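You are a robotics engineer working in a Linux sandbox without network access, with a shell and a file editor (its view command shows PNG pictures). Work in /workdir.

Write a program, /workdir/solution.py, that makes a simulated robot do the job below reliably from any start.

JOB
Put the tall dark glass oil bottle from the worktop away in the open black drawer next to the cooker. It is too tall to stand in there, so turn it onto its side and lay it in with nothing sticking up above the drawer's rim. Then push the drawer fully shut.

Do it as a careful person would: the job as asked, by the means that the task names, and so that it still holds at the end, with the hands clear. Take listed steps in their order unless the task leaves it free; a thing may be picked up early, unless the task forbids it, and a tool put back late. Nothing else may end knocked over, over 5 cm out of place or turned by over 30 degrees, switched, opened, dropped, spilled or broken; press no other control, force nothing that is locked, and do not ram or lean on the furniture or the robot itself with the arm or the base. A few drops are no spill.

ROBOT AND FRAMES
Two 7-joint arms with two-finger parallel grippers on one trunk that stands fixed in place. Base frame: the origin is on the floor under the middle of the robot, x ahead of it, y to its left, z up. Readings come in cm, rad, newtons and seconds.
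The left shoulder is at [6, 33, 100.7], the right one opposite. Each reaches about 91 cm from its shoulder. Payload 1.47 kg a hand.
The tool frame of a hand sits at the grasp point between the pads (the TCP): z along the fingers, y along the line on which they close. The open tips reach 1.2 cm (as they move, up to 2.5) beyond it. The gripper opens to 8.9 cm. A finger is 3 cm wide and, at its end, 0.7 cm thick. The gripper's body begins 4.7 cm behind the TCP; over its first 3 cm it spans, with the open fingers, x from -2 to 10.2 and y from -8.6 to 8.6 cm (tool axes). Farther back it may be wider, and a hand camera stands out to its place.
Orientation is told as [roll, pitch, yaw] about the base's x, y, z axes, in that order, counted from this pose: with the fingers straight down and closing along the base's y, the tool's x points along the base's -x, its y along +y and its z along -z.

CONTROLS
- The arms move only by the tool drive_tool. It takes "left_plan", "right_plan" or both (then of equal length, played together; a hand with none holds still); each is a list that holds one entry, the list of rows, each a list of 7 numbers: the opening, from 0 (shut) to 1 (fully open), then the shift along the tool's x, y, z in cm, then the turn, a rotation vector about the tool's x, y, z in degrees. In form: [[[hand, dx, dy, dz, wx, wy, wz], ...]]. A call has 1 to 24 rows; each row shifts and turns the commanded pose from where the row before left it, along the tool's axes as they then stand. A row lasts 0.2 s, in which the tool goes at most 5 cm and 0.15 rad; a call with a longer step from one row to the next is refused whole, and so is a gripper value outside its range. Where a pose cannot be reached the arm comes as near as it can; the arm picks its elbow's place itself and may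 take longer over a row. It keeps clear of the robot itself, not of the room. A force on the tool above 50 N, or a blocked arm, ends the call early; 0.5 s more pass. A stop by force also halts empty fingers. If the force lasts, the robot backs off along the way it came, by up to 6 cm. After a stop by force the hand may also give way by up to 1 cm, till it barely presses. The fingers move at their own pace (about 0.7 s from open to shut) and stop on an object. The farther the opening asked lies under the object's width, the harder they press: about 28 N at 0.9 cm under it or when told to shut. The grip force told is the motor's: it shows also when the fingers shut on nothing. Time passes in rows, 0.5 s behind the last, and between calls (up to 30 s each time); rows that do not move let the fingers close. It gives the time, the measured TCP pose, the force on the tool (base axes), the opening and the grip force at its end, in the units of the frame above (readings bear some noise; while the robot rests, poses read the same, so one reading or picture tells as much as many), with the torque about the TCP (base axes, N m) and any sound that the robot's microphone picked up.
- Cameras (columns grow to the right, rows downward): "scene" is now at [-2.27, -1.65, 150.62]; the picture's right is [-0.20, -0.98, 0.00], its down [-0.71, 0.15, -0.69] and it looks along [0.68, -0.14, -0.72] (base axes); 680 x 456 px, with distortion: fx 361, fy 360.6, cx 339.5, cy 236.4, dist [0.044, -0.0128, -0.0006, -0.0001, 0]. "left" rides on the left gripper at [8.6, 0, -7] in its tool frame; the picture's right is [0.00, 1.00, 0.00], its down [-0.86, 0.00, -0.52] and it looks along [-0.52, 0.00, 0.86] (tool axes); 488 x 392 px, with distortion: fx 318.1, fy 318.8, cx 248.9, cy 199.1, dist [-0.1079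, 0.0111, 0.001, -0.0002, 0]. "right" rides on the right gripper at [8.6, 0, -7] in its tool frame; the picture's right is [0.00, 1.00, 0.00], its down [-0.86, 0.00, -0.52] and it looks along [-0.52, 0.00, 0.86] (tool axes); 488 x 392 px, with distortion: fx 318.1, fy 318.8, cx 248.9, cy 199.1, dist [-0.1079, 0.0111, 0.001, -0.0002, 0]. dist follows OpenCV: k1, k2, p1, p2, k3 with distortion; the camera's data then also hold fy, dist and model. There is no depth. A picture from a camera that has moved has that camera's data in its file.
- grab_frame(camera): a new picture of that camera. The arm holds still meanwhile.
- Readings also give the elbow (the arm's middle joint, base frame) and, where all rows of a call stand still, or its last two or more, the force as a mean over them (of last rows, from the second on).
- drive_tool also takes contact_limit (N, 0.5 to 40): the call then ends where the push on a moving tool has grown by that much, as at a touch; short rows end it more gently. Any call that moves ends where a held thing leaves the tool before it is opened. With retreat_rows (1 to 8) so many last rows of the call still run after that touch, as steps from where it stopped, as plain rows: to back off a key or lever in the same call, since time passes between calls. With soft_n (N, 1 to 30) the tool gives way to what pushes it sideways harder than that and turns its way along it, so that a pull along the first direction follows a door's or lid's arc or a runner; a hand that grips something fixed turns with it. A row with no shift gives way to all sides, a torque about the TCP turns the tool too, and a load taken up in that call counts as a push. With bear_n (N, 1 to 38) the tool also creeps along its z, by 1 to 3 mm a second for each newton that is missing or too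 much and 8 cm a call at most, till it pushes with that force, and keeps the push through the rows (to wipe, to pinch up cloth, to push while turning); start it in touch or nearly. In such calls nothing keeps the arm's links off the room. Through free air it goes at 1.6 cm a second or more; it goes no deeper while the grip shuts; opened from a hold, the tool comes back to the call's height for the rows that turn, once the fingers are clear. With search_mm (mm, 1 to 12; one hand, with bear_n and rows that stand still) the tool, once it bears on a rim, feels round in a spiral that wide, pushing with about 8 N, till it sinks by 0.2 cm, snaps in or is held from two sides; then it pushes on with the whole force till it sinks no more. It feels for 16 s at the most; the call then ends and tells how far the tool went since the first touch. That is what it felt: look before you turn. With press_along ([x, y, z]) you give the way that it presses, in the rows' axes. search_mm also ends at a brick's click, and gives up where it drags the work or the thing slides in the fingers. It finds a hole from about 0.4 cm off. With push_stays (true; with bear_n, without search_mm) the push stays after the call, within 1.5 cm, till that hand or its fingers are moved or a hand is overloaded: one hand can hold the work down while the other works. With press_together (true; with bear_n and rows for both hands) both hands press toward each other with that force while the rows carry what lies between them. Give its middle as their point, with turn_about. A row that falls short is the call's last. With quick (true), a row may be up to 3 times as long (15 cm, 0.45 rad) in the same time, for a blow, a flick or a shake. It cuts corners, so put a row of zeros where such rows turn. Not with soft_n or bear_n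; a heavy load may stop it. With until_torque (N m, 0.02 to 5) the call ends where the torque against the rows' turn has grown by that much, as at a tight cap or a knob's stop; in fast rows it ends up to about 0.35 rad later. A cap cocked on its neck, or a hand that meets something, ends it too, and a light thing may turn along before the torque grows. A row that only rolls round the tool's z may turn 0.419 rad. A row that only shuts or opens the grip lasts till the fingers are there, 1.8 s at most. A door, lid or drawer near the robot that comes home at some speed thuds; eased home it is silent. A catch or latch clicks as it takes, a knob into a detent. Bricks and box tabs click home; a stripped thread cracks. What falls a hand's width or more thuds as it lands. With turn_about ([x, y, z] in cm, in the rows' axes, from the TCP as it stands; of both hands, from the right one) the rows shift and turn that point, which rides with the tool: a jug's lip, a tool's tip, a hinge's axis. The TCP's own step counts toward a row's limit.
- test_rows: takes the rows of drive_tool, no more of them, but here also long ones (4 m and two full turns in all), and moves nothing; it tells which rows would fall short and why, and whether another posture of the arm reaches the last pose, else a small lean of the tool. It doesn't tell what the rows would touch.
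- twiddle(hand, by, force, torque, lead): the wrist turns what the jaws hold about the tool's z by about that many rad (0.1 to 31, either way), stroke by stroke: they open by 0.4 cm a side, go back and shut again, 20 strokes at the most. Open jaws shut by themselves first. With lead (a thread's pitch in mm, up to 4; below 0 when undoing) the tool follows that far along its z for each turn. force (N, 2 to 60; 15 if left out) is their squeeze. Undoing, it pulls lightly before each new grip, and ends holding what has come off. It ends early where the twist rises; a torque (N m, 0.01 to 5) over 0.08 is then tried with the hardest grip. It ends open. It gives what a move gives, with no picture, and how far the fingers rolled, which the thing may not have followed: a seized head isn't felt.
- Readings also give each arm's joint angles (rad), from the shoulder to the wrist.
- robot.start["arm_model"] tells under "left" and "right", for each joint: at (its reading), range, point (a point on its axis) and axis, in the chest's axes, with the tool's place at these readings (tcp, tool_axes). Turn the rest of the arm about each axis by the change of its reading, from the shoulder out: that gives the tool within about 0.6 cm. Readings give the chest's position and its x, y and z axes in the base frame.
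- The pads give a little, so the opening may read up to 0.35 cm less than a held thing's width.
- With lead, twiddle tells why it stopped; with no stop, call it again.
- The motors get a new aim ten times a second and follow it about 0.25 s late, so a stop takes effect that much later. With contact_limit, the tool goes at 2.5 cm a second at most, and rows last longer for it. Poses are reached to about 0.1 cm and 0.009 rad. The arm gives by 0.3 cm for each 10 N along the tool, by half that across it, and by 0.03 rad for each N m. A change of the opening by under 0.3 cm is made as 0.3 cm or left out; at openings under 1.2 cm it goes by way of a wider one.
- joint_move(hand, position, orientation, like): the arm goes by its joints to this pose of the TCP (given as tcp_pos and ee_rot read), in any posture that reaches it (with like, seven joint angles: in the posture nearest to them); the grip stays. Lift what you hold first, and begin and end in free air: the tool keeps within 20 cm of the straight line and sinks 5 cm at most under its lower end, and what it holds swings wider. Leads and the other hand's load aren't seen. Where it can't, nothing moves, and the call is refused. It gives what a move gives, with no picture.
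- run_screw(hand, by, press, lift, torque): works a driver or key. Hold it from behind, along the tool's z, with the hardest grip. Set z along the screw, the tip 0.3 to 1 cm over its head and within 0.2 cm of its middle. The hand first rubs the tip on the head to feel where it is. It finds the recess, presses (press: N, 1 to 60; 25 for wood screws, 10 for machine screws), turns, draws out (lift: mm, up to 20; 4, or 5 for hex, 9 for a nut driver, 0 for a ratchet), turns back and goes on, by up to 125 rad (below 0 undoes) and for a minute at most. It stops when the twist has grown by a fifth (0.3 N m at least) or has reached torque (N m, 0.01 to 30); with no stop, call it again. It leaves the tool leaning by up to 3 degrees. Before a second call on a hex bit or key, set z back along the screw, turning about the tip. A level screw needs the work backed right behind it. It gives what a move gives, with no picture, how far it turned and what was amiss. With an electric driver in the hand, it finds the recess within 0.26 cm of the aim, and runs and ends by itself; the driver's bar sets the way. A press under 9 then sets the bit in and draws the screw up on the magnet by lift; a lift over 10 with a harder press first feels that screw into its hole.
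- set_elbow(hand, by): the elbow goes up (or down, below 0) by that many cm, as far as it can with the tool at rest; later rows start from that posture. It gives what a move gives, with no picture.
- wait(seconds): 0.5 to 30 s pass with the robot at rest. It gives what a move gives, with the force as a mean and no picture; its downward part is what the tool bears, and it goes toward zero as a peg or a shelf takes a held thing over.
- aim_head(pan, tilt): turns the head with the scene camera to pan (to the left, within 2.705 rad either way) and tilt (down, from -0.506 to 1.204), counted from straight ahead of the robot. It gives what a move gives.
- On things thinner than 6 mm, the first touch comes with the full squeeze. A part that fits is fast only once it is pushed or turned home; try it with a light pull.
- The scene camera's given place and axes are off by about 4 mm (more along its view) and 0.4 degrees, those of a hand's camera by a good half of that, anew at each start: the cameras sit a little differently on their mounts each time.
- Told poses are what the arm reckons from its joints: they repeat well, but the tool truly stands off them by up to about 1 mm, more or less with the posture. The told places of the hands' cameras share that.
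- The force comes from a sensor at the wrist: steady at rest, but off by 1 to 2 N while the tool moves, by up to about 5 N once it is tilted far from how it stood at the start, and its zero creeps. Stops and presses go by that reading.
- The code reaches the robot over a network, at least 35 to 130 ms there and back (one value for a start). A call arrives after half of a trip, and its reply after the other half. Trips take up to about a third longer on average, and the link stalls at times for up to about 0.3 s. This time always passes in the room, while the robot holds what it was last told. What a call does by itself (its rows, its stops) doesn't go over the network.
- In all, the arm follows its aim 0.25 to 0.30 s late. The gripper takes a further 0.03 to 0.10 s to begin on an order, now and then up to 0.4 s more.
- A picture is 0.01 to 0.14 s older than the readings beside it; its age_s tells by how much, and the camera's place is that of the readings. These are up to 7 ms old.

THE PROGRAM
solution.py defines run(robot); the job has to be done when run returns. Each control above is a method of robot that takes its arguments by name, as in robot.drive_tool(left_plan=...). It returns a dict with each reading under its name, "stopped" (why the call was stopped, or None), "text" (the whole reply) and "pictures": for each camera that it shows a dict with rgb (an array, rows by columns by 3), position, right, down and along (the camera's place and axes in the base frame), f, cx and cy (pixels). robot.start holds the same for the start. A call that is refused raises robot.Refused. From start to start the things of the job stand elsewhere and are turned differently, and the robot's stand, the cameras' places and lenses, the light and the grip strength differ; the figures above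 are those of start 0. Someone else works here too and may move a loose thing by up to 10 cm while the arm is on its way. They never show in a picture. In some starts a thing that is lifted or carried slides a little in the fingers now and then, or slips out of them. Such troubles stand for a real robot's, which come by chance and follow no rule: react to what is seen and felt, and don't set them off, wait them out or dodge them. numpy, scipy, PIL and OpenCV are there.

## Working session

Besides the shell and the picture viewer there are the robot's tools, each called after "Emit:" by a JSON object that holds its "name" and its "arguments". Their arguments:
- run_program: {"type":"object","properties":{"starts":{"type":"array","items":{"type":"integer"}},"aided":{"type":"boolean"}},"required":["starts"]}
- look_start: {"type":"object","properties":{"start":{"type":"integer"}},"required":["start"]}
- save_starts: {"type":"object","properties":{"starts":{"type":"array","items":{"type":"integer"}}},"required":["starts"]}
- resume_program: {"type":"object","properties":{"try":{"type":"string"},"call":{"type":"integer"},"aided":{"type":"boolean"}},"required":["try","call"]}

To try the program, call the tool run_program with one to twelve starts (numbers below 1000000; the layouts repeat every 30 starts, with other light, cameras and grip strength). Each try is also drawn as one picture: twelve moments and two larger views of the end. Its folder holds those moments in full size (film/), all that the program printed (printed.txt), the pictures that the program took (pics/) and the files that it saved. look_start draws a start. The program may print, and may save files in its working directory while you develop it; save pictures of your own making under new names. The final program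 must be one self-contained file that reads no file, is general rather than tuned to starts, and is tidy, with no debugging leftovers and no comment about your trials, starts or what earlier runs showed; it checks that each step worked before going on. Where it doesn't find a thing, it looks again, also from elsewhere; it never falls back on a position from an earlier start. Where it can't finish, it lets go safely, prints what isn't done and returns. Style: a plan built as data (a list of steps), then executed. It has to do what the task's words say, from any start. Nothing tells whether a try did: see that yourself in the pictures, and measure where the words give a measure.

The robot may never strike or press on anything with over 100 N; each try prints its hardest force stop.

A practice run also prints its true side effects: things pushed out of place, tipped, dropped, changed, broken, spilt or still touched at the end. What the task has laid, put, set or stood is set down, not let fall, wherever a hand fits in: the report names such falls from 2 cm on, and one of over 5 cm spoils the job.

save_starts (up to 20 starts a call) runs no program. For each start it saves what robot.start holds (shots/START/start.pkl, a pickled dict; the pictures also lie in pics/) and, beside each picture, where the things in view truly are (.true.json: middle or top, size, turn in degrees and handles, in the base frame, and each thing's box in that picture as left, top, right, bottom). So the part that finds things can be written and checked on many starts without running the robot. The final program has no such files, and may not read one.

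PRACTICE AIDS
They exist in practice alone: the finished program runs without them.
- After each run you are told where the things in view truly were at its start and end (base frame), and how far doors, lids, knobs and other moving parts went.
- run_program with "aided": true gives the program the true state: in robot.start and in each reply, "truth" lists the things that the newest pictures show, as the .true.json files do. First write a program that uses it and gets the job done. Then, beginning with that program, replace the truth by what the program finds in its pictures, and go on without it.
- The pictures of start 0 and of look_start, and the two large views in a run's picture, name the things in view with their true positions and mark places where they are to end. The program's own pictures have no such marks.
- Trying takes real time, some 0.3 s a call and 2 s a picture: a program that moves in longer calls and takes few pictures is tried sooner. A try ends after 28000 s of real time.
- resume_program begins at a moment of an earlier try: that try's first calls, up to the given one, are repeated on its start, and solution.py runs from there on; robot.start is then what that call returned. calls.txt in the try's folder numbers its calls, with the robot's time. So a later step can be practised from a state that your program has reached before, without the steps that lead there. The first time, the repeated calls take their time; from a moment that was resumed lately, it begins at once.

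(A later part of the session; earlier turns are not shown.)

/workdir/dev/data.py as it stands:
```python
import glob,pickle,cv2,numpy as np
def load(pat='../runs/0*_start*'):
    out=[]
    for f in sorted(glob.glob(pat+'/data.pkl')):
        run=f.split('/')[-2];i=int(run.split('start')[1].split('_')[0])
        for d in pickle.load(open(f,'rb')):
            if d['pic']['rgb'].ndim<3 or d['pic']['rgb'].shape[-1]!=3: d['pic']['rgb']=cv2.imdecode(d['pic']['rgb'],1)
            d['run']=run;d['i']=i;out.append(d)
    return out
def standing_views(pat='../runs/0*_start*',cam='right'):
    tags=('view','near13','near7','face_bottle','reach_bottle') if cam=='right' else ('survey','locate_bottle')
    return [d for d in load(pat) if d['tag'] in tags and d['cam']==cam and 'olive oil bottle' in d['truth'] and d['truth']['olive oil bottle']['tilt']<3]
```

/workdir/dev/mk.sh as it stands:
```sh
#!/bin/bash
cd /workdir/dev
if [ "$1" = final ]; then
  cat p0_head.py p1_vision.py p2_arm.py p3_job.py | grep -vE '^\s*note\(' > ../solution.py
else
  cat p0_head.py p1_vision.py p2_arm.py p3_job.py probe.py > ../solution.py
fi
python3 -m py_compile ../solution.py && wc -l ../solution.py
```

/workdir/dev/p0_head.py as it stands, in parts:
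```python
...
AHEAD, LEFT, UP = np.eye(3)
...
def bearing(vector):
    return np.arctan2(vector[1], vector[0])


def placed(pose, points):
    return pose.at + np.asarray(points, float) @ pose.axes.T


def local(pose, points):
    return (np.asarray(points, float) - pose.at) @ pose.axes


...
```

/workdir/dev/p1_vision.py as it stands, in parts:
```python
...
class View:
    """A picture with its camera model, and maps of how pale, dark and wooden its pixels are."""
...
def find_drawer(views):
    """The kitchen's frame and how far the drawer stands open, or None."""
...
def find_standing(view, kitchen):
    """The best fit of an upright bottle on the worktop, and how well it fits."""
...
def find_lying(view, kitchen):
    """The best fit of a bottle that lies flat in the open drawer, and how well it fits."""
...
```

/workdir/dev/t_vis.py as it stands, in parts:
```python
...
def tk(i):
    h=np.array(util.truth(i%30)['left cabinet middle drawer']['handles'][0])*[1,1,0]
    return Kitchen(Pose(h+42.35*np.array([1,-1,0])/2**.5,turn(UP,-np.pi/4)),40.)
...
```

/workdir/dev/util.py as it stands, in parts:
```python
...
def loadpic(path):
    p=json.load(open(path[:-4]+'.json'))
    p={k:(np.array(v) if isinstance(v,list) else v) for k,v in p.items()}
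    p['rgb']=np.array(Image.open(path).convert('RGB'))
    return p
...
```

```bash
cd /workdir/dev && cat > t_v2.py <<'EOF'
from t_vis import *
import data
A=data.load()
E=[]
for d in A:
    if d['tag']=='locate_drawer':
        V=[View(util.loadpic(f"../runs/{d['run']}/pics/000_{c}.png"),c) for c in('scene','left','right')]+[View(d['pic'],'scene')]
        k=find_drawer(V);T=tk(d['i']);E.append([*local(T.frame,k.frame.at)[:2],local(T.frame,placed(k.frame,[-k.opening,0,0]))[0]+40,np.degrees(bearing(k.frame.axes[:,0]))+45,k.opening])
E=np.array(E);print('u,v,face,yaw,opening',E.mean(0),E.std(0),abs(E-[0,0,0,0,40]).max(0))
print('standing, scene',np.array([find_standing(View(d['pic'],'scene'),tk(d['i']))[1] for d in A if d['tag'] in('locate_bottle','survey') and d['cam']=='scene']))
print('none standing, scene',np.array([find_standing(View(d['pic'],'scene'),tk(d['i']))[1] for d in A if d['tag'] in('roll','low','check','shut','push') and d['cam']=='scene']))
print('none standing, hand',np.array([find_standing(View(d['pic'],d['cam']),tk(d['i']))[1] for d in A if d['tag'] in('roll','low','check','shut') and d['cam']=='left']))
for d in A:
    if d['tag'] in('inspect_bottle','check') and d['cam']=='right':
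        t0=time.time();b,s=find_lying(View(d['pic'],'right'),tk(d['i']));t=d['truth'].get('olive oil bottle');print(d['run'],t and placed(b,14.4*UP)-t['centre'],round(s,2),round(time.time()-t0,1),end=' | ')
EOF
python3 t_v2.py
```

```text
u,v,face,yaw,opening [ 0.27  0.01  0.17 -0.5  40.1 ] [0.31 0.38 0.23 0.16 0.19] [0.62 0.68 0.53 0.81 0.38]
standing, scene [0.99 0.99 0.97 0.99 0.99 0.98 0.98 0.97 0.98 0.99 0.99 0.98 0.98 0.98 0.99 0.98 0.98 0.98 0.99 0.99 0.97 0.99 0.98 0.98]
none standing, scene [0.36 0.36 0.19 0.2  0.49 0.25 0.39 0.35 0.35 0.33 0.31 0.34 0.39 0.36 0.38 0.36 0.38]
none standing, hand [0.33 0.36 0.34 0.36 0.   0.   0.   0.   0.   0.   0.   0.   0.   0.  ]
004_start5 [ 0.75 -7.21  0.  ] 0.8 0.3 | 004_start8 [-0.9   0.98  0.  ] 0.77 0.2 | 004_start9 [-0.71  0.98  0.  ] 0.79 0.2 | 005_start30 [ 7.44 -3.36  0.  ] 0.82 0.3 | 005_start31 [ 9.69 -3.88  0.  ] 0.83 0.3 | 005_start32 [10.63 -3.61  0.  ] 0.84 0.3 | 005_start33 [-0.51  1.    0.  ] 0.64 0.2 | 005_start35 [-1.27  0.14  0.  ] 0.87 0.2 | 007_start30 [-1.37 -0.23  0.  ] 0.89 0.2 | 007_start34 [ 9.92 -3.76  0.  ] 0.84 0.2 | 007_start36 [ 9.61 -3.7   0.  ] 0.73 0.2 | 007_start38 [-0.56  0.76  0.  ] 0.81 0.2 | 007_start39 [-0.84  0.66  0.  ] 0.81 0.2 | 007_start40 [10.04 -4.2   0.  ] 0.76 0.3 | 007_start41 [10.1  -3.94  0.  ] 0.82 0.2 | 007_start42 [ 9.13 -3.77  0.  ] 0.88 0.3 | 007_start43 [-1.1   0.33  0.  ] 0.86 0.3 | 
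```

```bash
cd /workdir/dev && ./mk.sh dev
```

```text
1071 ../solution.py
```

Emit:
{"name": "run_program", "arguments": {"starts": [37,44,45,46,47,48,49,50,51,52,53,54], "aided": true}}

```text
start 37: the program ran to its end; ended at 99 s after 62 calls; force stops 0; side effects: none; picture: runs/008_start37/film.png
truly, at the start (base frame, cm): olive oil bottle middle [92.6, -12.9, 105.8], turned 49.0 degrees; left cabinet middle drawer middle [57.5, 0.7, 50.5], slid to 40.0 (shut 0.0, open 42.0)
truly, at the end (base frame, cm): olive oil bottle middle [84.7, -31.8, 46.8], turned -137.0 degrees; left cabinet middle drawer middle [85.8, -27.6, 50.5], slid to -0.0 (shut 0.0, open 42.0); front left knob middle [45.9, -31.9, 82.1], turned to 0.0 degrees (shut 0.0, open 160.0); back left knob middle [37.4, -40.3, 82.1], turned to 0.0 degrees (shut 0.0, open 160.0); left cabinet top drawer middle [87.1, -28.8, 76.4], slid to 0.0 (shut 0.0, open 42.0); pan grate middle [54.7, -50.9, 93.0], turned -135.0 degrees
truly, parts that move: left cabinet middle drawer slides from 0 (shut) to 420 (open) mm: 400 at the start, -0 to 400 on the way, -0 at the end; left cabinet top drawer slides from 0 (shut) to 420 (open) mm: 0 at the start, 0 to 0 on the way, 0 at the end; front left knob turns from 0 (shut) to 160 (open) degrees: 0 at the start, 0 to 0 on the way, 0 at the end; right sink unit sink cupboard door turns from 0 (shut) to 94 (open) degrees: 0 at the start, 0 to 0 on the way, 0 at the end; back left knob turns from 0 (shut) to 160 (open) degrees: 0 at the start, 0 to 0 on the way, 0 at the end
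The bottle lies in the drawer and the drawer is shut.

start 44: the program ran to its end; ended at 92 s after 55 calls; force stops 0; side effects: none; picture: runs/008_start44/film.png
truly, at the start (base frame, cm): olive oil bottle middle [84.0, -20.5, 105.8], turned 128.0 degrees; left cabinet middle drawer middle [64.6, 0.7, 50.5], slid to 40.0 (shut 0.0, open 42.0); pan grate middle [34.9, -77.8, 93.0], turned -135.0 degrees
truly, at the end (base frame, cm): olive oil bottle middle [92.8, -30.8, 46.8], turned -135.0 degrees; left cabinet middle drawer middle [92.9, -27.6, 50.5], slid to -0.0 (shut 0.0, open 42.0); front left knob middle [52.9, -31.9, 82.1], turned to 0.0 degrees (shut 0.0, open 160.0); back left knob middle [44.5, -40.3, 82.1], turned to 0.0 degrees (shut 0.0, open 160.0); left cabinet top drawer middle [94.2, -28.8, 76.4], slid to 0.0 (shut 0.0, open 42.0); pan grate middle [61.8, -50.9, 93.0], turned -135.0 degrees
truly, parts that move: left cabinet middle drawer slides from 0 (shut) to 420 (open) mm: 400 at the start, -0 to 400 on the way, -0 at the end; back left knob turns from 0 (shut) to 160 (open) degrees: 0 at the start, 0 to 0 on the way, 0 at the end; front left knob turns from 0 (shut) to 160 (open) degrees: 0 at the start, 0 to 0 on the way, 0 at the end; left cabinet top drawer slides from 0 (shut) to 420 (open) mm: 0 at the start, 0 to 0 on the way, 0 at the end; right sink unit sink cupboard door turns from 0 (shut) to 94 (open) degrees: 0 at the start, 0 to 0 on the way, 0 at the end
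The bottle lies in the drawer and the drawer is shut.

start 45: the program ran to its end; ended at 104 s after 62 calls; force stops 0; side effects: none; picture: runs/008_start45/film.png
truly, at the start (base frame, cm): olive oil bottle middle [91.9, -10.7, 105.8], turned -129.0 degrees; left cabinet middle drawer middle [57.5, 0.7, 50.5], slid to 40.0 (shut 0.0, open 42.0)
truly, at the end (base frame, cm): olive oil bottle middle [84.6, -31.5, 46.8], turned -135.0 degrees; left cabinet middle drawer middle [85.8, -27.5, 50.5], slid to -0.0 (shut 0.0, open 42.0); front left knob middle [45.9, -31.9, 82.1], turned to 0.0 degrees (shut 0.0, open 160.0); back left knob middle [37.4, -40.3, 82.1], turned to 0.0 degrees (shut 0.0, open 160.0); left cabinet top drawer middle [87.1, -28.8, 76.4], slid to 0.0 (shut 0.0, open 42.0); pan grate middle [54.7, -50.9, 93.0], turned -135.0 degrees
truly, parts that move: left cabinet middle drawer slides from 0 (shut) to 420 (open) mm: 400 at the start, -0 to 400 on the way, -0 at the end; left cabinet top drawer slides from 0 (shut) to 420 (open) mm: 0 at the start, 0 to 0 on the way, 0 at the end; front left knob turns from 0 (shut) to 160 (open) degrees: 0 at the start, 0 to 0 on the way, 0 at the end; right sink unit sink cupboard door turns from 0 (shut) to 94 (open) degrees: 0 at the start, 0 to 0 on the way, 0 at the end; back left knob turns from 0 (shut) to 160 (open) degrees: 0 at the start, 0 to 0 on the way, 0 at the end
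The bottle lies in the drawer and the drawer is shut.

start 46: the program ran to its end; ended at 93 s after 56 calls; force stops 0; side effects: none; picture: runs/008_start46/film.png
truly, at the start (base frame, cm): olive oil bottle middle [85.8, -9.2, 105.8], turned 121.0 degrees; left cabinet middle drawer middle [57.5, 0.7, 50.5], slid to 40.0 (shut 0.0, open 42.0)
truly, at the end (base frame, cm): olive oil bottle middle [86.4, -30.1, 46.8], turned -135.0 degrees; left cabinet middle drawer middle [85.8, -27.5, 50.5], slid to -0.0 (shut 0.0, open 42.0); front left knob middle [45.9, -31.9, 82.1], turned to 0.0 degrees (shut 0.0, open 160.0); back left knob middle [37.4, -40.3, 82.1], turned to 0.0 degrees (shut 0.0, open 160.0); left cabinet top drawer middle [87.1, -28.8, 76.4], slid to 0.0 (shut 0.0, open 42.0); pan grate middle [54.7, -50.9, 93.0], turned -135.0 degrees
truly, parts that move: left cabinet middle drawer slides from 0 (shut) to 420 (open) mm: 400 at the start, -0 to 400 on the way, -0 at the end; front left knob turns from 0 (shut) to 160 (open) degrees: 0 at the start, 0 to 0 on the way, 0 at the end; left cabinet top drawer slides from 0 (shut) to 420 (open) mm: 0 at the start, 0 to 0 on the way, 0 at the end; right sink unit sink cupboard door turns from 0 (shut) to 94 (open) degrees: 0 at the start, 0 to 0 on the way, 0 at the end; back left knob turns from 0 (shut) to 160 (open) degrees: 0 at the start, 0 to 0 on the way, 0 at the end
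The bottle lies in the drawer and the drawer is shut.

start 47: the program ran to its end; ended at 87 s after 53 calls; force stops 0; side effects: none; picture: runs/008_start47/film.png
truly, at the start (base frame, cm): olive oil bottle middle [79.1, -11.0, 105.8], turned 179.0 degrees; left cabinet middle drawer middle [64.6, 7.8, 50.5], slid to 40.0 (shut 0.0, open 42.0); lid middle [79.1, -11.0, 119.5], turned 179.0 degrees; front left knob middle [52.9, -24.8, 82.1], turned to 0.0 degrees (shut 0.0, open 160.0); back left knob middle [44.5, -33.3, 82.1], turned to 0.0 degrees (shut 0.0, open 160.0)
truly, at the end (base frame, cm): olive oil bottle middle [93.4, -23.2, 46.8], turned -133.0 degrees; left cabinet middle drawer middle [92.9, -20.5, 50.5], slid to -0.0 (shut 0.0, open 42.0); front left knob middle [52.9, -24.8, 82.1], turned to 0.0 degrees (shut 0.0, open 160.0); left cabinet top drawer middle [94.2, -21.7, 76.4], slid to 0.0 (shut 0.0, open 42.0); pan grate middle [61.8, -43.8, 93.0], turned -135.0 degrees
truly, parts that move: left cabinet middle drawer slides from 0 (shut) to 420 (open) mm: 400 at the start, -0 to 400 on the way, -0 at the end; front left knob turns from 0 (shut) to 160 (open) degrees: 0 at the start, 0 to 0 on the way, 0 at the end; back left knob turns from 0 (shut) to 160 (open) degrees: 0 at the start, 0 to 0 on the way, 0 at the end; left cabinet top drawer slides from 0 (shut) to 420 (open) mm: 0 at the start, 0 to 0 on the way, 0 at the end; right sink unit sink cupboard door turns from 0 (shut) to 94 (open) degrees: 0 at the start, 0 to 0 on the way, 0 at the end
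The bottle lies in the drawer and the drawer is shut.

start 48: the program ran to its end; ended at 92 s after 56 calls; force stops 0; side effects: none; picture: runs/008_start48/film.png
truly, at the start (base frame, cm): olive oil bottle middle [87.1, -19.2, 105.8], turned -169.0 degrees; left cabinet middle drawer middle [61.1, 4.3, 50.5], slid to 40.0 (shut 0.0, open 42.0)
truly, at the end (base frame, cm): left cabinet middle drawer middle [89.4, -24.0, 50.5], slid to -0.0 (shut 0.0, open 42.0); front left knob middle [49.4, -28.3, 82.1], turned to 0.0 degrees (shut 0.0, open 160.0); back left knob middle [40.9, -36.8, 82.1], turned to 0.0 degrees (shut 0.0, open 160.0); left cabinet top drawer middle [90.6, -25.3, 76.4], slid to 0.0 (shut 0.0, open 42.0); pan grate middle [58.3, -47.4, 93.0], turned -135.0 degrees
truly, parts that move: left cabinet middle drawer slides from 0 (shut) to 420 (open) mm: 400 at the start, -0 to 400 on the way, -0 at the end; front left knob turns from 0 (shut) to 160 (open) degrees: 0 at the start, 0 to 0 on the way, 0 at the end; back left knob turns from 0 (shut) to 160 (open) degrees: 0 at the start, 0 to 0 on the way, 0 at the end; left cabinet top drawer slides from 0 (shut) to 420 (open) mm: 0 at the start, 0 to 0 on the way, 0 at the end; right sink unit sink cupboard door turns from 0 (shut) to 94 (open) degrees: 0 at the start, 0 to 0 on the way, 0 at the end
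The bottle lies in the drawer and the drawer is shut.

start 49: the program ran to its end; ended at 96 s after 54 calls; force stops 0; side effects: none; picture: runs/008_start49/film.png
truly, at the start (base frame, cm): olive oil bottle middle [87.3, 0.0, 105.8], turned 45.0 degrees; left cabinet middle drawer middle [61.1, 4.3, 50.5], slid to 40.0 (shut 0.0, open 42.0)
truly, at the end (base frame, cm): olive oil bottle middle [88.8, -27.3, 46.8], turned 46.0 degrees; left cabinet middle drawer middle [89.4, -24.0, 50.5], slid to -0.0 (shut 0.0, open 42.0); front left knob middle [49.4, -28.3, 82.1], turned to 0.0 degrees (shut 0.0, open 160.0); back left knob middle [40.9, -36.8, 82.1], turned to 0.0 degrees (shut 0.0, open 160.0); left cabinet top drawer middle [90.6, -25.3, 76.4], slid to 0.0 (shut 0.0, open 42.0); pan grate middle [58.3, -47.4, 93.0], turned -135.0 degrees
truly, parts that move: left cabinet middle drawer slides from 0 (shut) to 420 (open) mm: 400 at the start, -0 to 400 on the way, -0 at the end; front left knob turns from 0 (shut) to 160 (open) degrees: 0 at the start, 0 to 0 on the way, 0 at the end; left cabinet top drawer slides from 0 (shut) to 420 (open) mm: 0 at the start, 0 to 0 on the way, 0 at the end; right sink unit sink cupboard door turns from 0 (shut) to 94 (open) degrees: 0 at the start, 0 to 0 on the way, 0 at the end; back left knob turns from 0 (shut) to 160 (open) degrees: 0 at the start, 0 to 0 on the way, 0 at the end
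The bottle lies in the drawer and the drawer is shut.

start 50: the program ran to its end; ended at 94 s after 56 calls; force stops 0; side effects: none; picture: runs/008_start50/film.png
truly, at the start (base frame, cm): olive oil bottle middle [85.6, -16.0, 105.8], turned 20.0 degrees; left cabinet middle drawer middle [61.1, 4.3, 50.5], slid to 40.0 (shut 0.0, open 42.0)
truly, at the end (base frame, cm): olive oil bottle middle [89.3, -27.3, 46.8], turned -137.0 degrees; left cabinet middle drawer middle [89.4, -24.0, 50.5], slid to -0.0 (shut 0.0, open 42.0); front left knob middle [49.4, -28.3, 82.1], turned to 0.0 degrees (shut 0.0, open 160.0); back left knob middle [40.9, -36.8, 82.1], turned to 0.0 degrees (shut 0.0, open 160.0); left cabinet top drawer middle [90.6, -25.3, 76.4], slid to 0.0 (shut 0.0, open 42.0); pan grate middle [58.3, -47.4, 93.0], turned -135.0 degrees
truly, parts that move: left cabinet middle drawer slides from 0 (shut) to 420 (open) mm: 400 at the start, -0 to 400 on the way, -0 at the end; front left knob turns from 0 (shut) to 160 (open) degrees: 0 at the start, 0 to 0 on the way, 0 at the end; back left knob turns from 0 (shut) to 160 (open) degrees: 0 at the start, 0 to 0 on the way, 0 at the end; left cabinet top drawer slides from 0 (shut) to 420 (open) mm: 0 at the start, 0 to 0 on the way, 0 at the end; right sink unit sink cupboard door turns from 0 (shut) to 94 (open) degrees: 0 at the start, 0 to 0 on the way, 0 at the end; left cabinet bottom drawer slides from 0 (shut) to 420 (open) mm: 0 at the start, 0 to 0 on the way, 0 at the end
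The bottle lies in the drawer and the drawer is shut.

start 51: the program ran to its end; ended at 97 s after 57 calls; force stops 0; side effects: none; picture: runs/008_start51/film.png
truly, at the start (base frame, cm): olive oil bottle middle [82.3, -15.8, 105.8], turned -94.0 degrees; left cabinet middle drawer middle [61.1, 4.3, 50.5], slid to 40.0 (shut 0.0, open 42.0); pan grate middle [31.4, -74.2, 93.0], turned -135.0 degrees; pan grate middle [58.3, -47.4, 93.0], turned -135.0 degrees; back right knob middle [20.8, -56.9, 82.1], turned to 0.0 degrees (shut 0.0, open 160.0); oven dial middle [30.9, -46.8, 82.1], turned to 0.0 degrees (shut 0.0, open 260.0)
truly, at the end (base frame, cm): left cabinet middle drawer middle [89.4, -24.0, 50.5], slid to -0.0 (shut 0.0, open 42.0); front left knob middle [49.4, -28.3, 82.1], turned to 0.0 degrees (shut 0.0, open 160.0); back left knob middle [40.9, -36.8, 82.1], turned to 0.0 degrees (shut 0.0, open 160.0); left cabinet top drawer middle [90.6, -25.3, 76.4], slid to 0.0 (shut 0.0, open 42.0); pan grate middle [58.3, -47.4, 93.0], turned -135.0 degrees
truly, parts that move: left cabinet middle drawer slides from 0 (shut) to 420 (open) mm: 400 at the start, -0 to 400 on the way, -0 at the end; back right knob turns from 0 (shut) to 160 (open) degrees: 0 at the start, 0 to 0 on the way, 0 at the end; oven dial turns from 0 (shut) to 260 (open) degrees: 0 at the start, 0 to 0 on the way, 0 at the end; front left knob turns from 0 (shut) to 160 (open) degrees: 0 at the start, 0 to 0 on the way, 0 at the end; back left knob turns from 0 (shut) to 160 (open) degrees: 0 at the start, 0 to 0 on the way, 0 at the end; left cabinet top drawer slides from 0 (shut) to 420 (open) mm: 0 at the start, 0 to 0 on the way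, 0 at the end; right sink unit sink cupboard door turns from 0 (shut) to 94 (open) degrees: 0 at the start, 0 to 0 on the way, 0 at the end
The bottle lies in the drawer and the drawer is shut.

start 52: the program ran to its end; ended at 90 s after 56 calls; force stops 0; side effects: none; picture: runs/008_start52/film.png
truly, at the start (base frame, cm): olive oil bottle middle [94.3, -18.9, 105.8], turned 37.0 degrees; left cabinet middle drawer middle [61.1, -2.8, 50.5], slid to 40.0 (shut 0.0, open 42.0); front left knob middle [49.4, -35.4, 82.1], turned to 0.0 degrees (shut 0.0, open 160.0)
truly, at the end (base frame, cm): olive oil bottle middle [89.1, -34.6, 46.8], turned 47.0 degrees; left cabinet middle drawer middle [89.4, -31.1, 50.5], slid to 0.0 (shut 0.0, open 42.0); front left knob middle [49.4, -35.4, 82.1], turned to 0.0 degrees (shut 0.0, open 160.0); back left knob middle [40.9, -43.9, 82.1], turned to 0.0 degrees (shut 0.0, open 160.0); left cabinet top drawer middle [90.6, -32.3, 76.4], slid to 0.0 (shut 0.0, open 42.0); pan grate middle [58.3, -54.4, 93.0], turned -135.0 degrees
truly, parts that move: left cabinet middle drawer slides from 0 (shut) to 420 (open) mm: 400 at the start, -0 to 400 on the way, 0 at the end; front left knob turns from 0 (shut) to 160 (open) degrees: 0 at the start, 0 to 0 on the way, 0 at the end; back left knob turns from 0 (shut) to 160 (open) degrees: 0 at the start, 0 to 0 on the way, 0 at the end; left cabinet top drawer slides from 0 (shut) to 420 (open) mm: 0 at the start, 0 to 0 on the way, 0 at the end; right sink unit sink cupboard door turns from 0 (shut) to 94 (open) degrees: 0 at the start, 0 to 0 on the way, 0 at the end
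The bottle lies in the drawer and the drawer is shut.

start 53: the program ran to its end; ended at 92 s after 54 calls; force stops 0; side effects: none; picture: runs/008_start53/film.png
truly, at the start (base frame, cm): olive oil bottle middle [87.3, -21.4, 105.8], turned -44.0 degrees; left cabinet middle drawer middle [61.1, 4.3, 50.5], slid to 40.0 (shut 0.0, open 42.0)
truly, at the end (base frame, cm): left cabinet middle drawer middle [89.4, -24.0, 50.5], slid to -0.0 (shut 0.0, open 42.0); front left knob middle [49.4, -28.3, 82.1], turned to 0.0 degrees (shut 0.0, open 160.0); back left knob middle [40.9, -36.8, 82.1], turned to 0.0 degrees (shut 0.0, open 160.0); left cabinet top drawer middle [90.6, -25.3, 76.4], slid to 0.0 (shut 0.0, open 42.0); pan grate middle [58.3, -47.4, 93.0], turned -135.0 degrees
truly, parts that move: left cabinet middle drawer slides from 0 (shut) to 420 (open) mm: 400 at the start, -0 to 400 on the way, -0 at the end; front left knob turns from 0 (shut) to 160 (open) degrees: 0 at the start, 0 to 0 on the way, 0 at the end; left cabinet top drawer slides from 0 (shut) to 420 (open) mm: 0 at the start, 0 to 0 on the way, 0 at the end; right sink unit sink cupboard door turns from 0 (shut) to 94 (open) degrees: 0 at the start, 0 to 0 on the way, 0 at the end; back left knob turns from 0 (shut) to 160 (open) degrees: 0 at the start, 0 to 0 on the way, 0 at the end
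The bottle lies in the drawer and the drawer is shut.

start 54: the program ran to its end; ended at 145 s after 95 calls; force stops 0; side effects: none; picture: runs/008_start54/film.png
truly, at the start (base frame, cm): olive oil bottle middle [81.5, -13.1, 105.8], turned -42.0 degrees; left cabinet middle drawer middle [61.1, -2.8, 50.5], slid to 40.0 (shut 0.0, open 42.0)
truly, at the end (base frame, cm): olive oil bottle middle [89.9, -32.9, 46.8], turned 45.0 degrees; left cabinet middle drawer middle [89.4, -31.1, 50.5], slid to -0.0 (shut 0.0, open 42.0); front left knob middle [49.4, -35.4, 82.1], turned to 0.0 degrees (shut 0.0, open 160.0); back left knob middle [40.9, -43.9, 82.1], turned to 0.0 degrees (shut 0.0, open 160.0); left cabinet top drawer middle [90.6, -32.3, 76.4], slid to 0.0 (shut 0.0, open 42.0); pan grate middle [58.3, -54.4, 93.0], turned -135.0 degrees
truly, parts that move: left cabinet middle drawer slides from 0 (shut) to 420 (open) mm: 400 at the start, -0 to 400 on the way, -0 at the end; back left knob turns from 0 (shut) to 160 (open) degrees: 0 at the start, 0 to 0 on the way, 0 at the end; front left knob turns from 0 (shut) to 160 (open) degrees: 0 at the start, 0 to 0 on the way, 0 at the end; left cabinet top drawer slides from 0 (shut) to 420 (open) mm: 0 at the start, 0 to 0 on the way, 0 at the end; right sink unit sink cupboard door turns from 0 (shut) to 94 (open) degrees: 0 at the start, 0 to 0 on the way, 0 at the end
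Could not reach round the bottle: the bottle is not in front of the hand.
Could not grip and lift the bottle: the bottle has slid down in the fingers.
The bottle lies in the drawer and the drawer is shut.
```

```bash
cd /workdir; ls; ls dev runs | head -120; cd dev; python3 hs.py '008*'
```

```text
__pycache__
dev
pics
runs
shots
solution.py
start0
dev:
carve.py
data.py
exp1.py
exp2.py
fake.py
fitik.py
hs.py
kin.py
lg.sh
lib.py
mk.sh
mont.py
ortho.py
p0_head.py
p1_vision.py
p2_arm.py
p3_job.py
p3_v1.py
probe.py
show.sh
t_diag.py
t_lift.py
t_oil.py
t_ov.py
t_plan.py
t_plan2.py
t_show.py
t_sweep.py
t_tune.py
t_v2.py
t_vis.py
util.py
wire.py

runs:
003_start0
004_start22
004_start3
004_start5
004_start7
004_start8
004_start9
005_start30
005_start31
005_start32
005_start33
005_start35
005_start37
006_start32
007_start30
007_start34
007_start36
007_start37
007_start38
007_start39
007_start40
007_start41
007_start42
007_start43
007_start44
007_start45
008_start37
008_start44
008_start45
008_start46
008_start47
008_start48
008_start49
008_start50
008_start51
008_start52
008_start53
008_start54
008_start37 K-0.1,-0.7 e0.3 e0.2 e0.2 e0.4 |lift (1.8,-0.7,0°) w6.96 ff27.9 (1.8,-0.7,1°) (1.7,-0.7,1°) W8.0 (1.8,-0.7,1°) |carry (1.8,-0.7,0°) (1.8,-0.7,0°) |turn R R (1.7,-0.7,30°) (1.7,-0.6,58°) (1.6,-0.7,90°) |lay (1.7,-0.7,90°) (1.6,-0.6,90°) (1.6,-0.6,90°) dz0.87 |inspect click
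008_start44 K-0.5,-0.1 e0.5 e0.4 e0.4 e0.3 |lift (1.8,-0.7,0°) w6.32 ff27.9 (1.8,-0.6,0°) (1.7,-0.6,0°) W7.6 (1.8,-0.7,0°) |carry (1.7,-0.6,0°) (1.7,-0.6,0°) |turn (1.6,-0.7,84°) |lay (1.6,-0.7,85°) (1.6,-0.7,85°) (1.7,-0.4,90°) dz0.74 |inspect click
008_start45 K-0.2,-0.6 e0.6 e0.5 e0.4 e0.3 |lift (1.8,-0.6,0°) w6.97 ff28.1 (1.8,-0.6,1°) (1.7,-0.5,1°) W7.8 (1.8,-0.5,1°) |carry (1.6,-0.5,0°) (1.7,-0.4,0°) |turn R R (1.8,-0.5,30°) (1.8,-0.5,57°) (1.9,-0.3,88°) |lay (1.9,-0.3,88°) (1.8,-0.4,88°) (1.9,-0.3,90°) dz1.18 |inspect click
008_start46 K0.1,0.5 e0.3 e0.4 e0.3 e0.2 |lift (1.8,-0.7,0°) w6.37 ff27.1 (1.8,-0.8,0°) (1.8,-0.8,0°) W7.6 (1.8,-0.8,0°) |carry (1.8,-0.8,0°) (1.8,-0.8,0°) |turn R (1.6,-0.8,56°) (1.7,-0.8,89°) |lay (1.6,-0.8,89°) (1.8,-0.2,92°) (1.8,-0.2,92°) dz1.13 |inspect click
008_start47 K0.5,0.2 e0.0 e0.1 e0.0 e0.2 |lift (1.9,-0.3,0°) w6.11 ff27.4 (1.9,-0.3,0°) (1.9,-0.3,0°) W7.8 (1.9,-0.3,0°) |carry (1.9,-0.3,0°) (1.9,-0.3,0°) |turn (2.0,-0.3,90°) |lay (2.0,-0.2,90°) (2.0,-0.3,90°) (1.9,-0.2,90°) dz1.13 |inspect click
008_start48 K0.1,0.2 e0.2 e0.2 e0.3 e0.0 |lift (1.8,-0.5,0°) w6.19 ff27.7 (1.7,-0.4,0°) (1.6,-0.4,0°) W8.1 (1.7,-0.4,0°) |carry (1.8,-0.5,0°) (1.8,-0.3,0°) |turn R (1.8,-0.4,58°) (1.9,-0.4,90°) |lay (1.9,-0.4,90°) (1.8,-0.4,90°) (1.8,-0.4,90°) dz0.97 |inspect click
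008_start49 K-0.4,-0.2 e0.7 e0.5 e0.4 e0.4 |lift (1.8,-0.8,0°) w6.24 ff28.3 (1.7,-0.8,0°) (1.7,-0.8,0°) W8.2 (1.8,-0.8,0°) |carry (1.7,-0.7,0°) (1.8,-0.8,0°) |turn (1.8,-0.7,90°) |lay (1.8,-0.8,90°) (1.8,-0.8,90°) (1.7,-0.8,90°) dz0.38 |inspect click
008_start50 K0.3,-0.1 E0.5 e0.5 e0.5 e0.5 |lift (1.8,-1.0,0°) w6.17 ff28.0 (1.8,-0.9,1°) (1.8,-0.9,0°) W8.0 (1.8,-0.9,0°) |carry (1.8,-1.0,0°) (1.8,-1.0,0°) |turn R (1.8,-0.9,59°) (1.8,-0.9,90°) |lay (1.8,-0.9,90°) (1.8,-0.8,90°) (1.8,-0.9,90°) dz0.42 |inspect click
008_start51 K-0.1,-0.1 e0.5 e0.3 e0.2 e0.4 |lift (1.8,-0.4,0°) w6.56 ff26.7 (1.9,-0.1,0°) (1.6,0.1,0°) W8.0 (1.6,0.1,0°) |carry (1.6,0.1,0°) (1.6,0.1,0°) |turn R (1.7,0.1,62°) (1.8,0.1,90°) |lay (1.7,0.1,90°) (1.7,0.1,90°) (1.8,0.1,90°) dz1.17 |inspect click
008_start52 K0.4,-0.1 E0.2 e0.2 e0.2 e0.2 |lift (1.8,-0.4,0°) w6.69 ff27.9 (1.7,-0.3,1°) (1.7,-0.3,0°) W8.0 (1.7,-0.3,0°) |carry (1.8,-0.3,0°) (1.8,-0.3,0°) |turn R (1.8,-0.4,54°) (1.6,-0.3,90°) |lay (1.7,-0.3,90°) (1.7,-0.3,90°) (1.7,-0.3,90°) dz0.89 |inspect click
008_start53 K0.4,0.5 E0.4 e0.4 e0.4 e0.4 |lift (1.9,-0.2,0°) w6.16 ff26.1 (1.8,-0.1,0°) (1.8,-0.1,0°) W7.7 (1.8,-0.1,0°) |carry (1.8,-0.1,1°) (1.8,-0.1,1°) |turn (1.7,-0.1,90°) |lay (1.7,-0.0,90°) (1.7,-0.1,90°) (1.7,-0.1,90°) dz1.13 |inspect click
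008_start54 K0.6,1.0 E0.2 e0.4 e0.4 <<the bottle is not in front of the hand>> E0.5 e0.4 e0.5 e0.4 |lift (1.9,-0.2,0°) w6.2 ff27.4 (1.9,-0.3,0°) (-2.1,0.8,0°) W-2.9 (-2.1,0.8,0°) <<the bottle has slid down in the fingers>> e0.4 e0.4 e0.4 e0.4 |lift (1.9,-0.2,0°) (1.9,-0.1,0°) (1.9,-0.2,0°) W8.0 (1.9,-0.2,0°) |carry (1.8,-0.3,1°) (1.8,-0.3,1°) |turn (1.7,0.0,89°) |lay (1.7,0.1,89°) (1.8,0.4,91°) (1.8,0.5,91°) dz1.58 (1.9,0.4,90°) dz1.47 |inspect click
```

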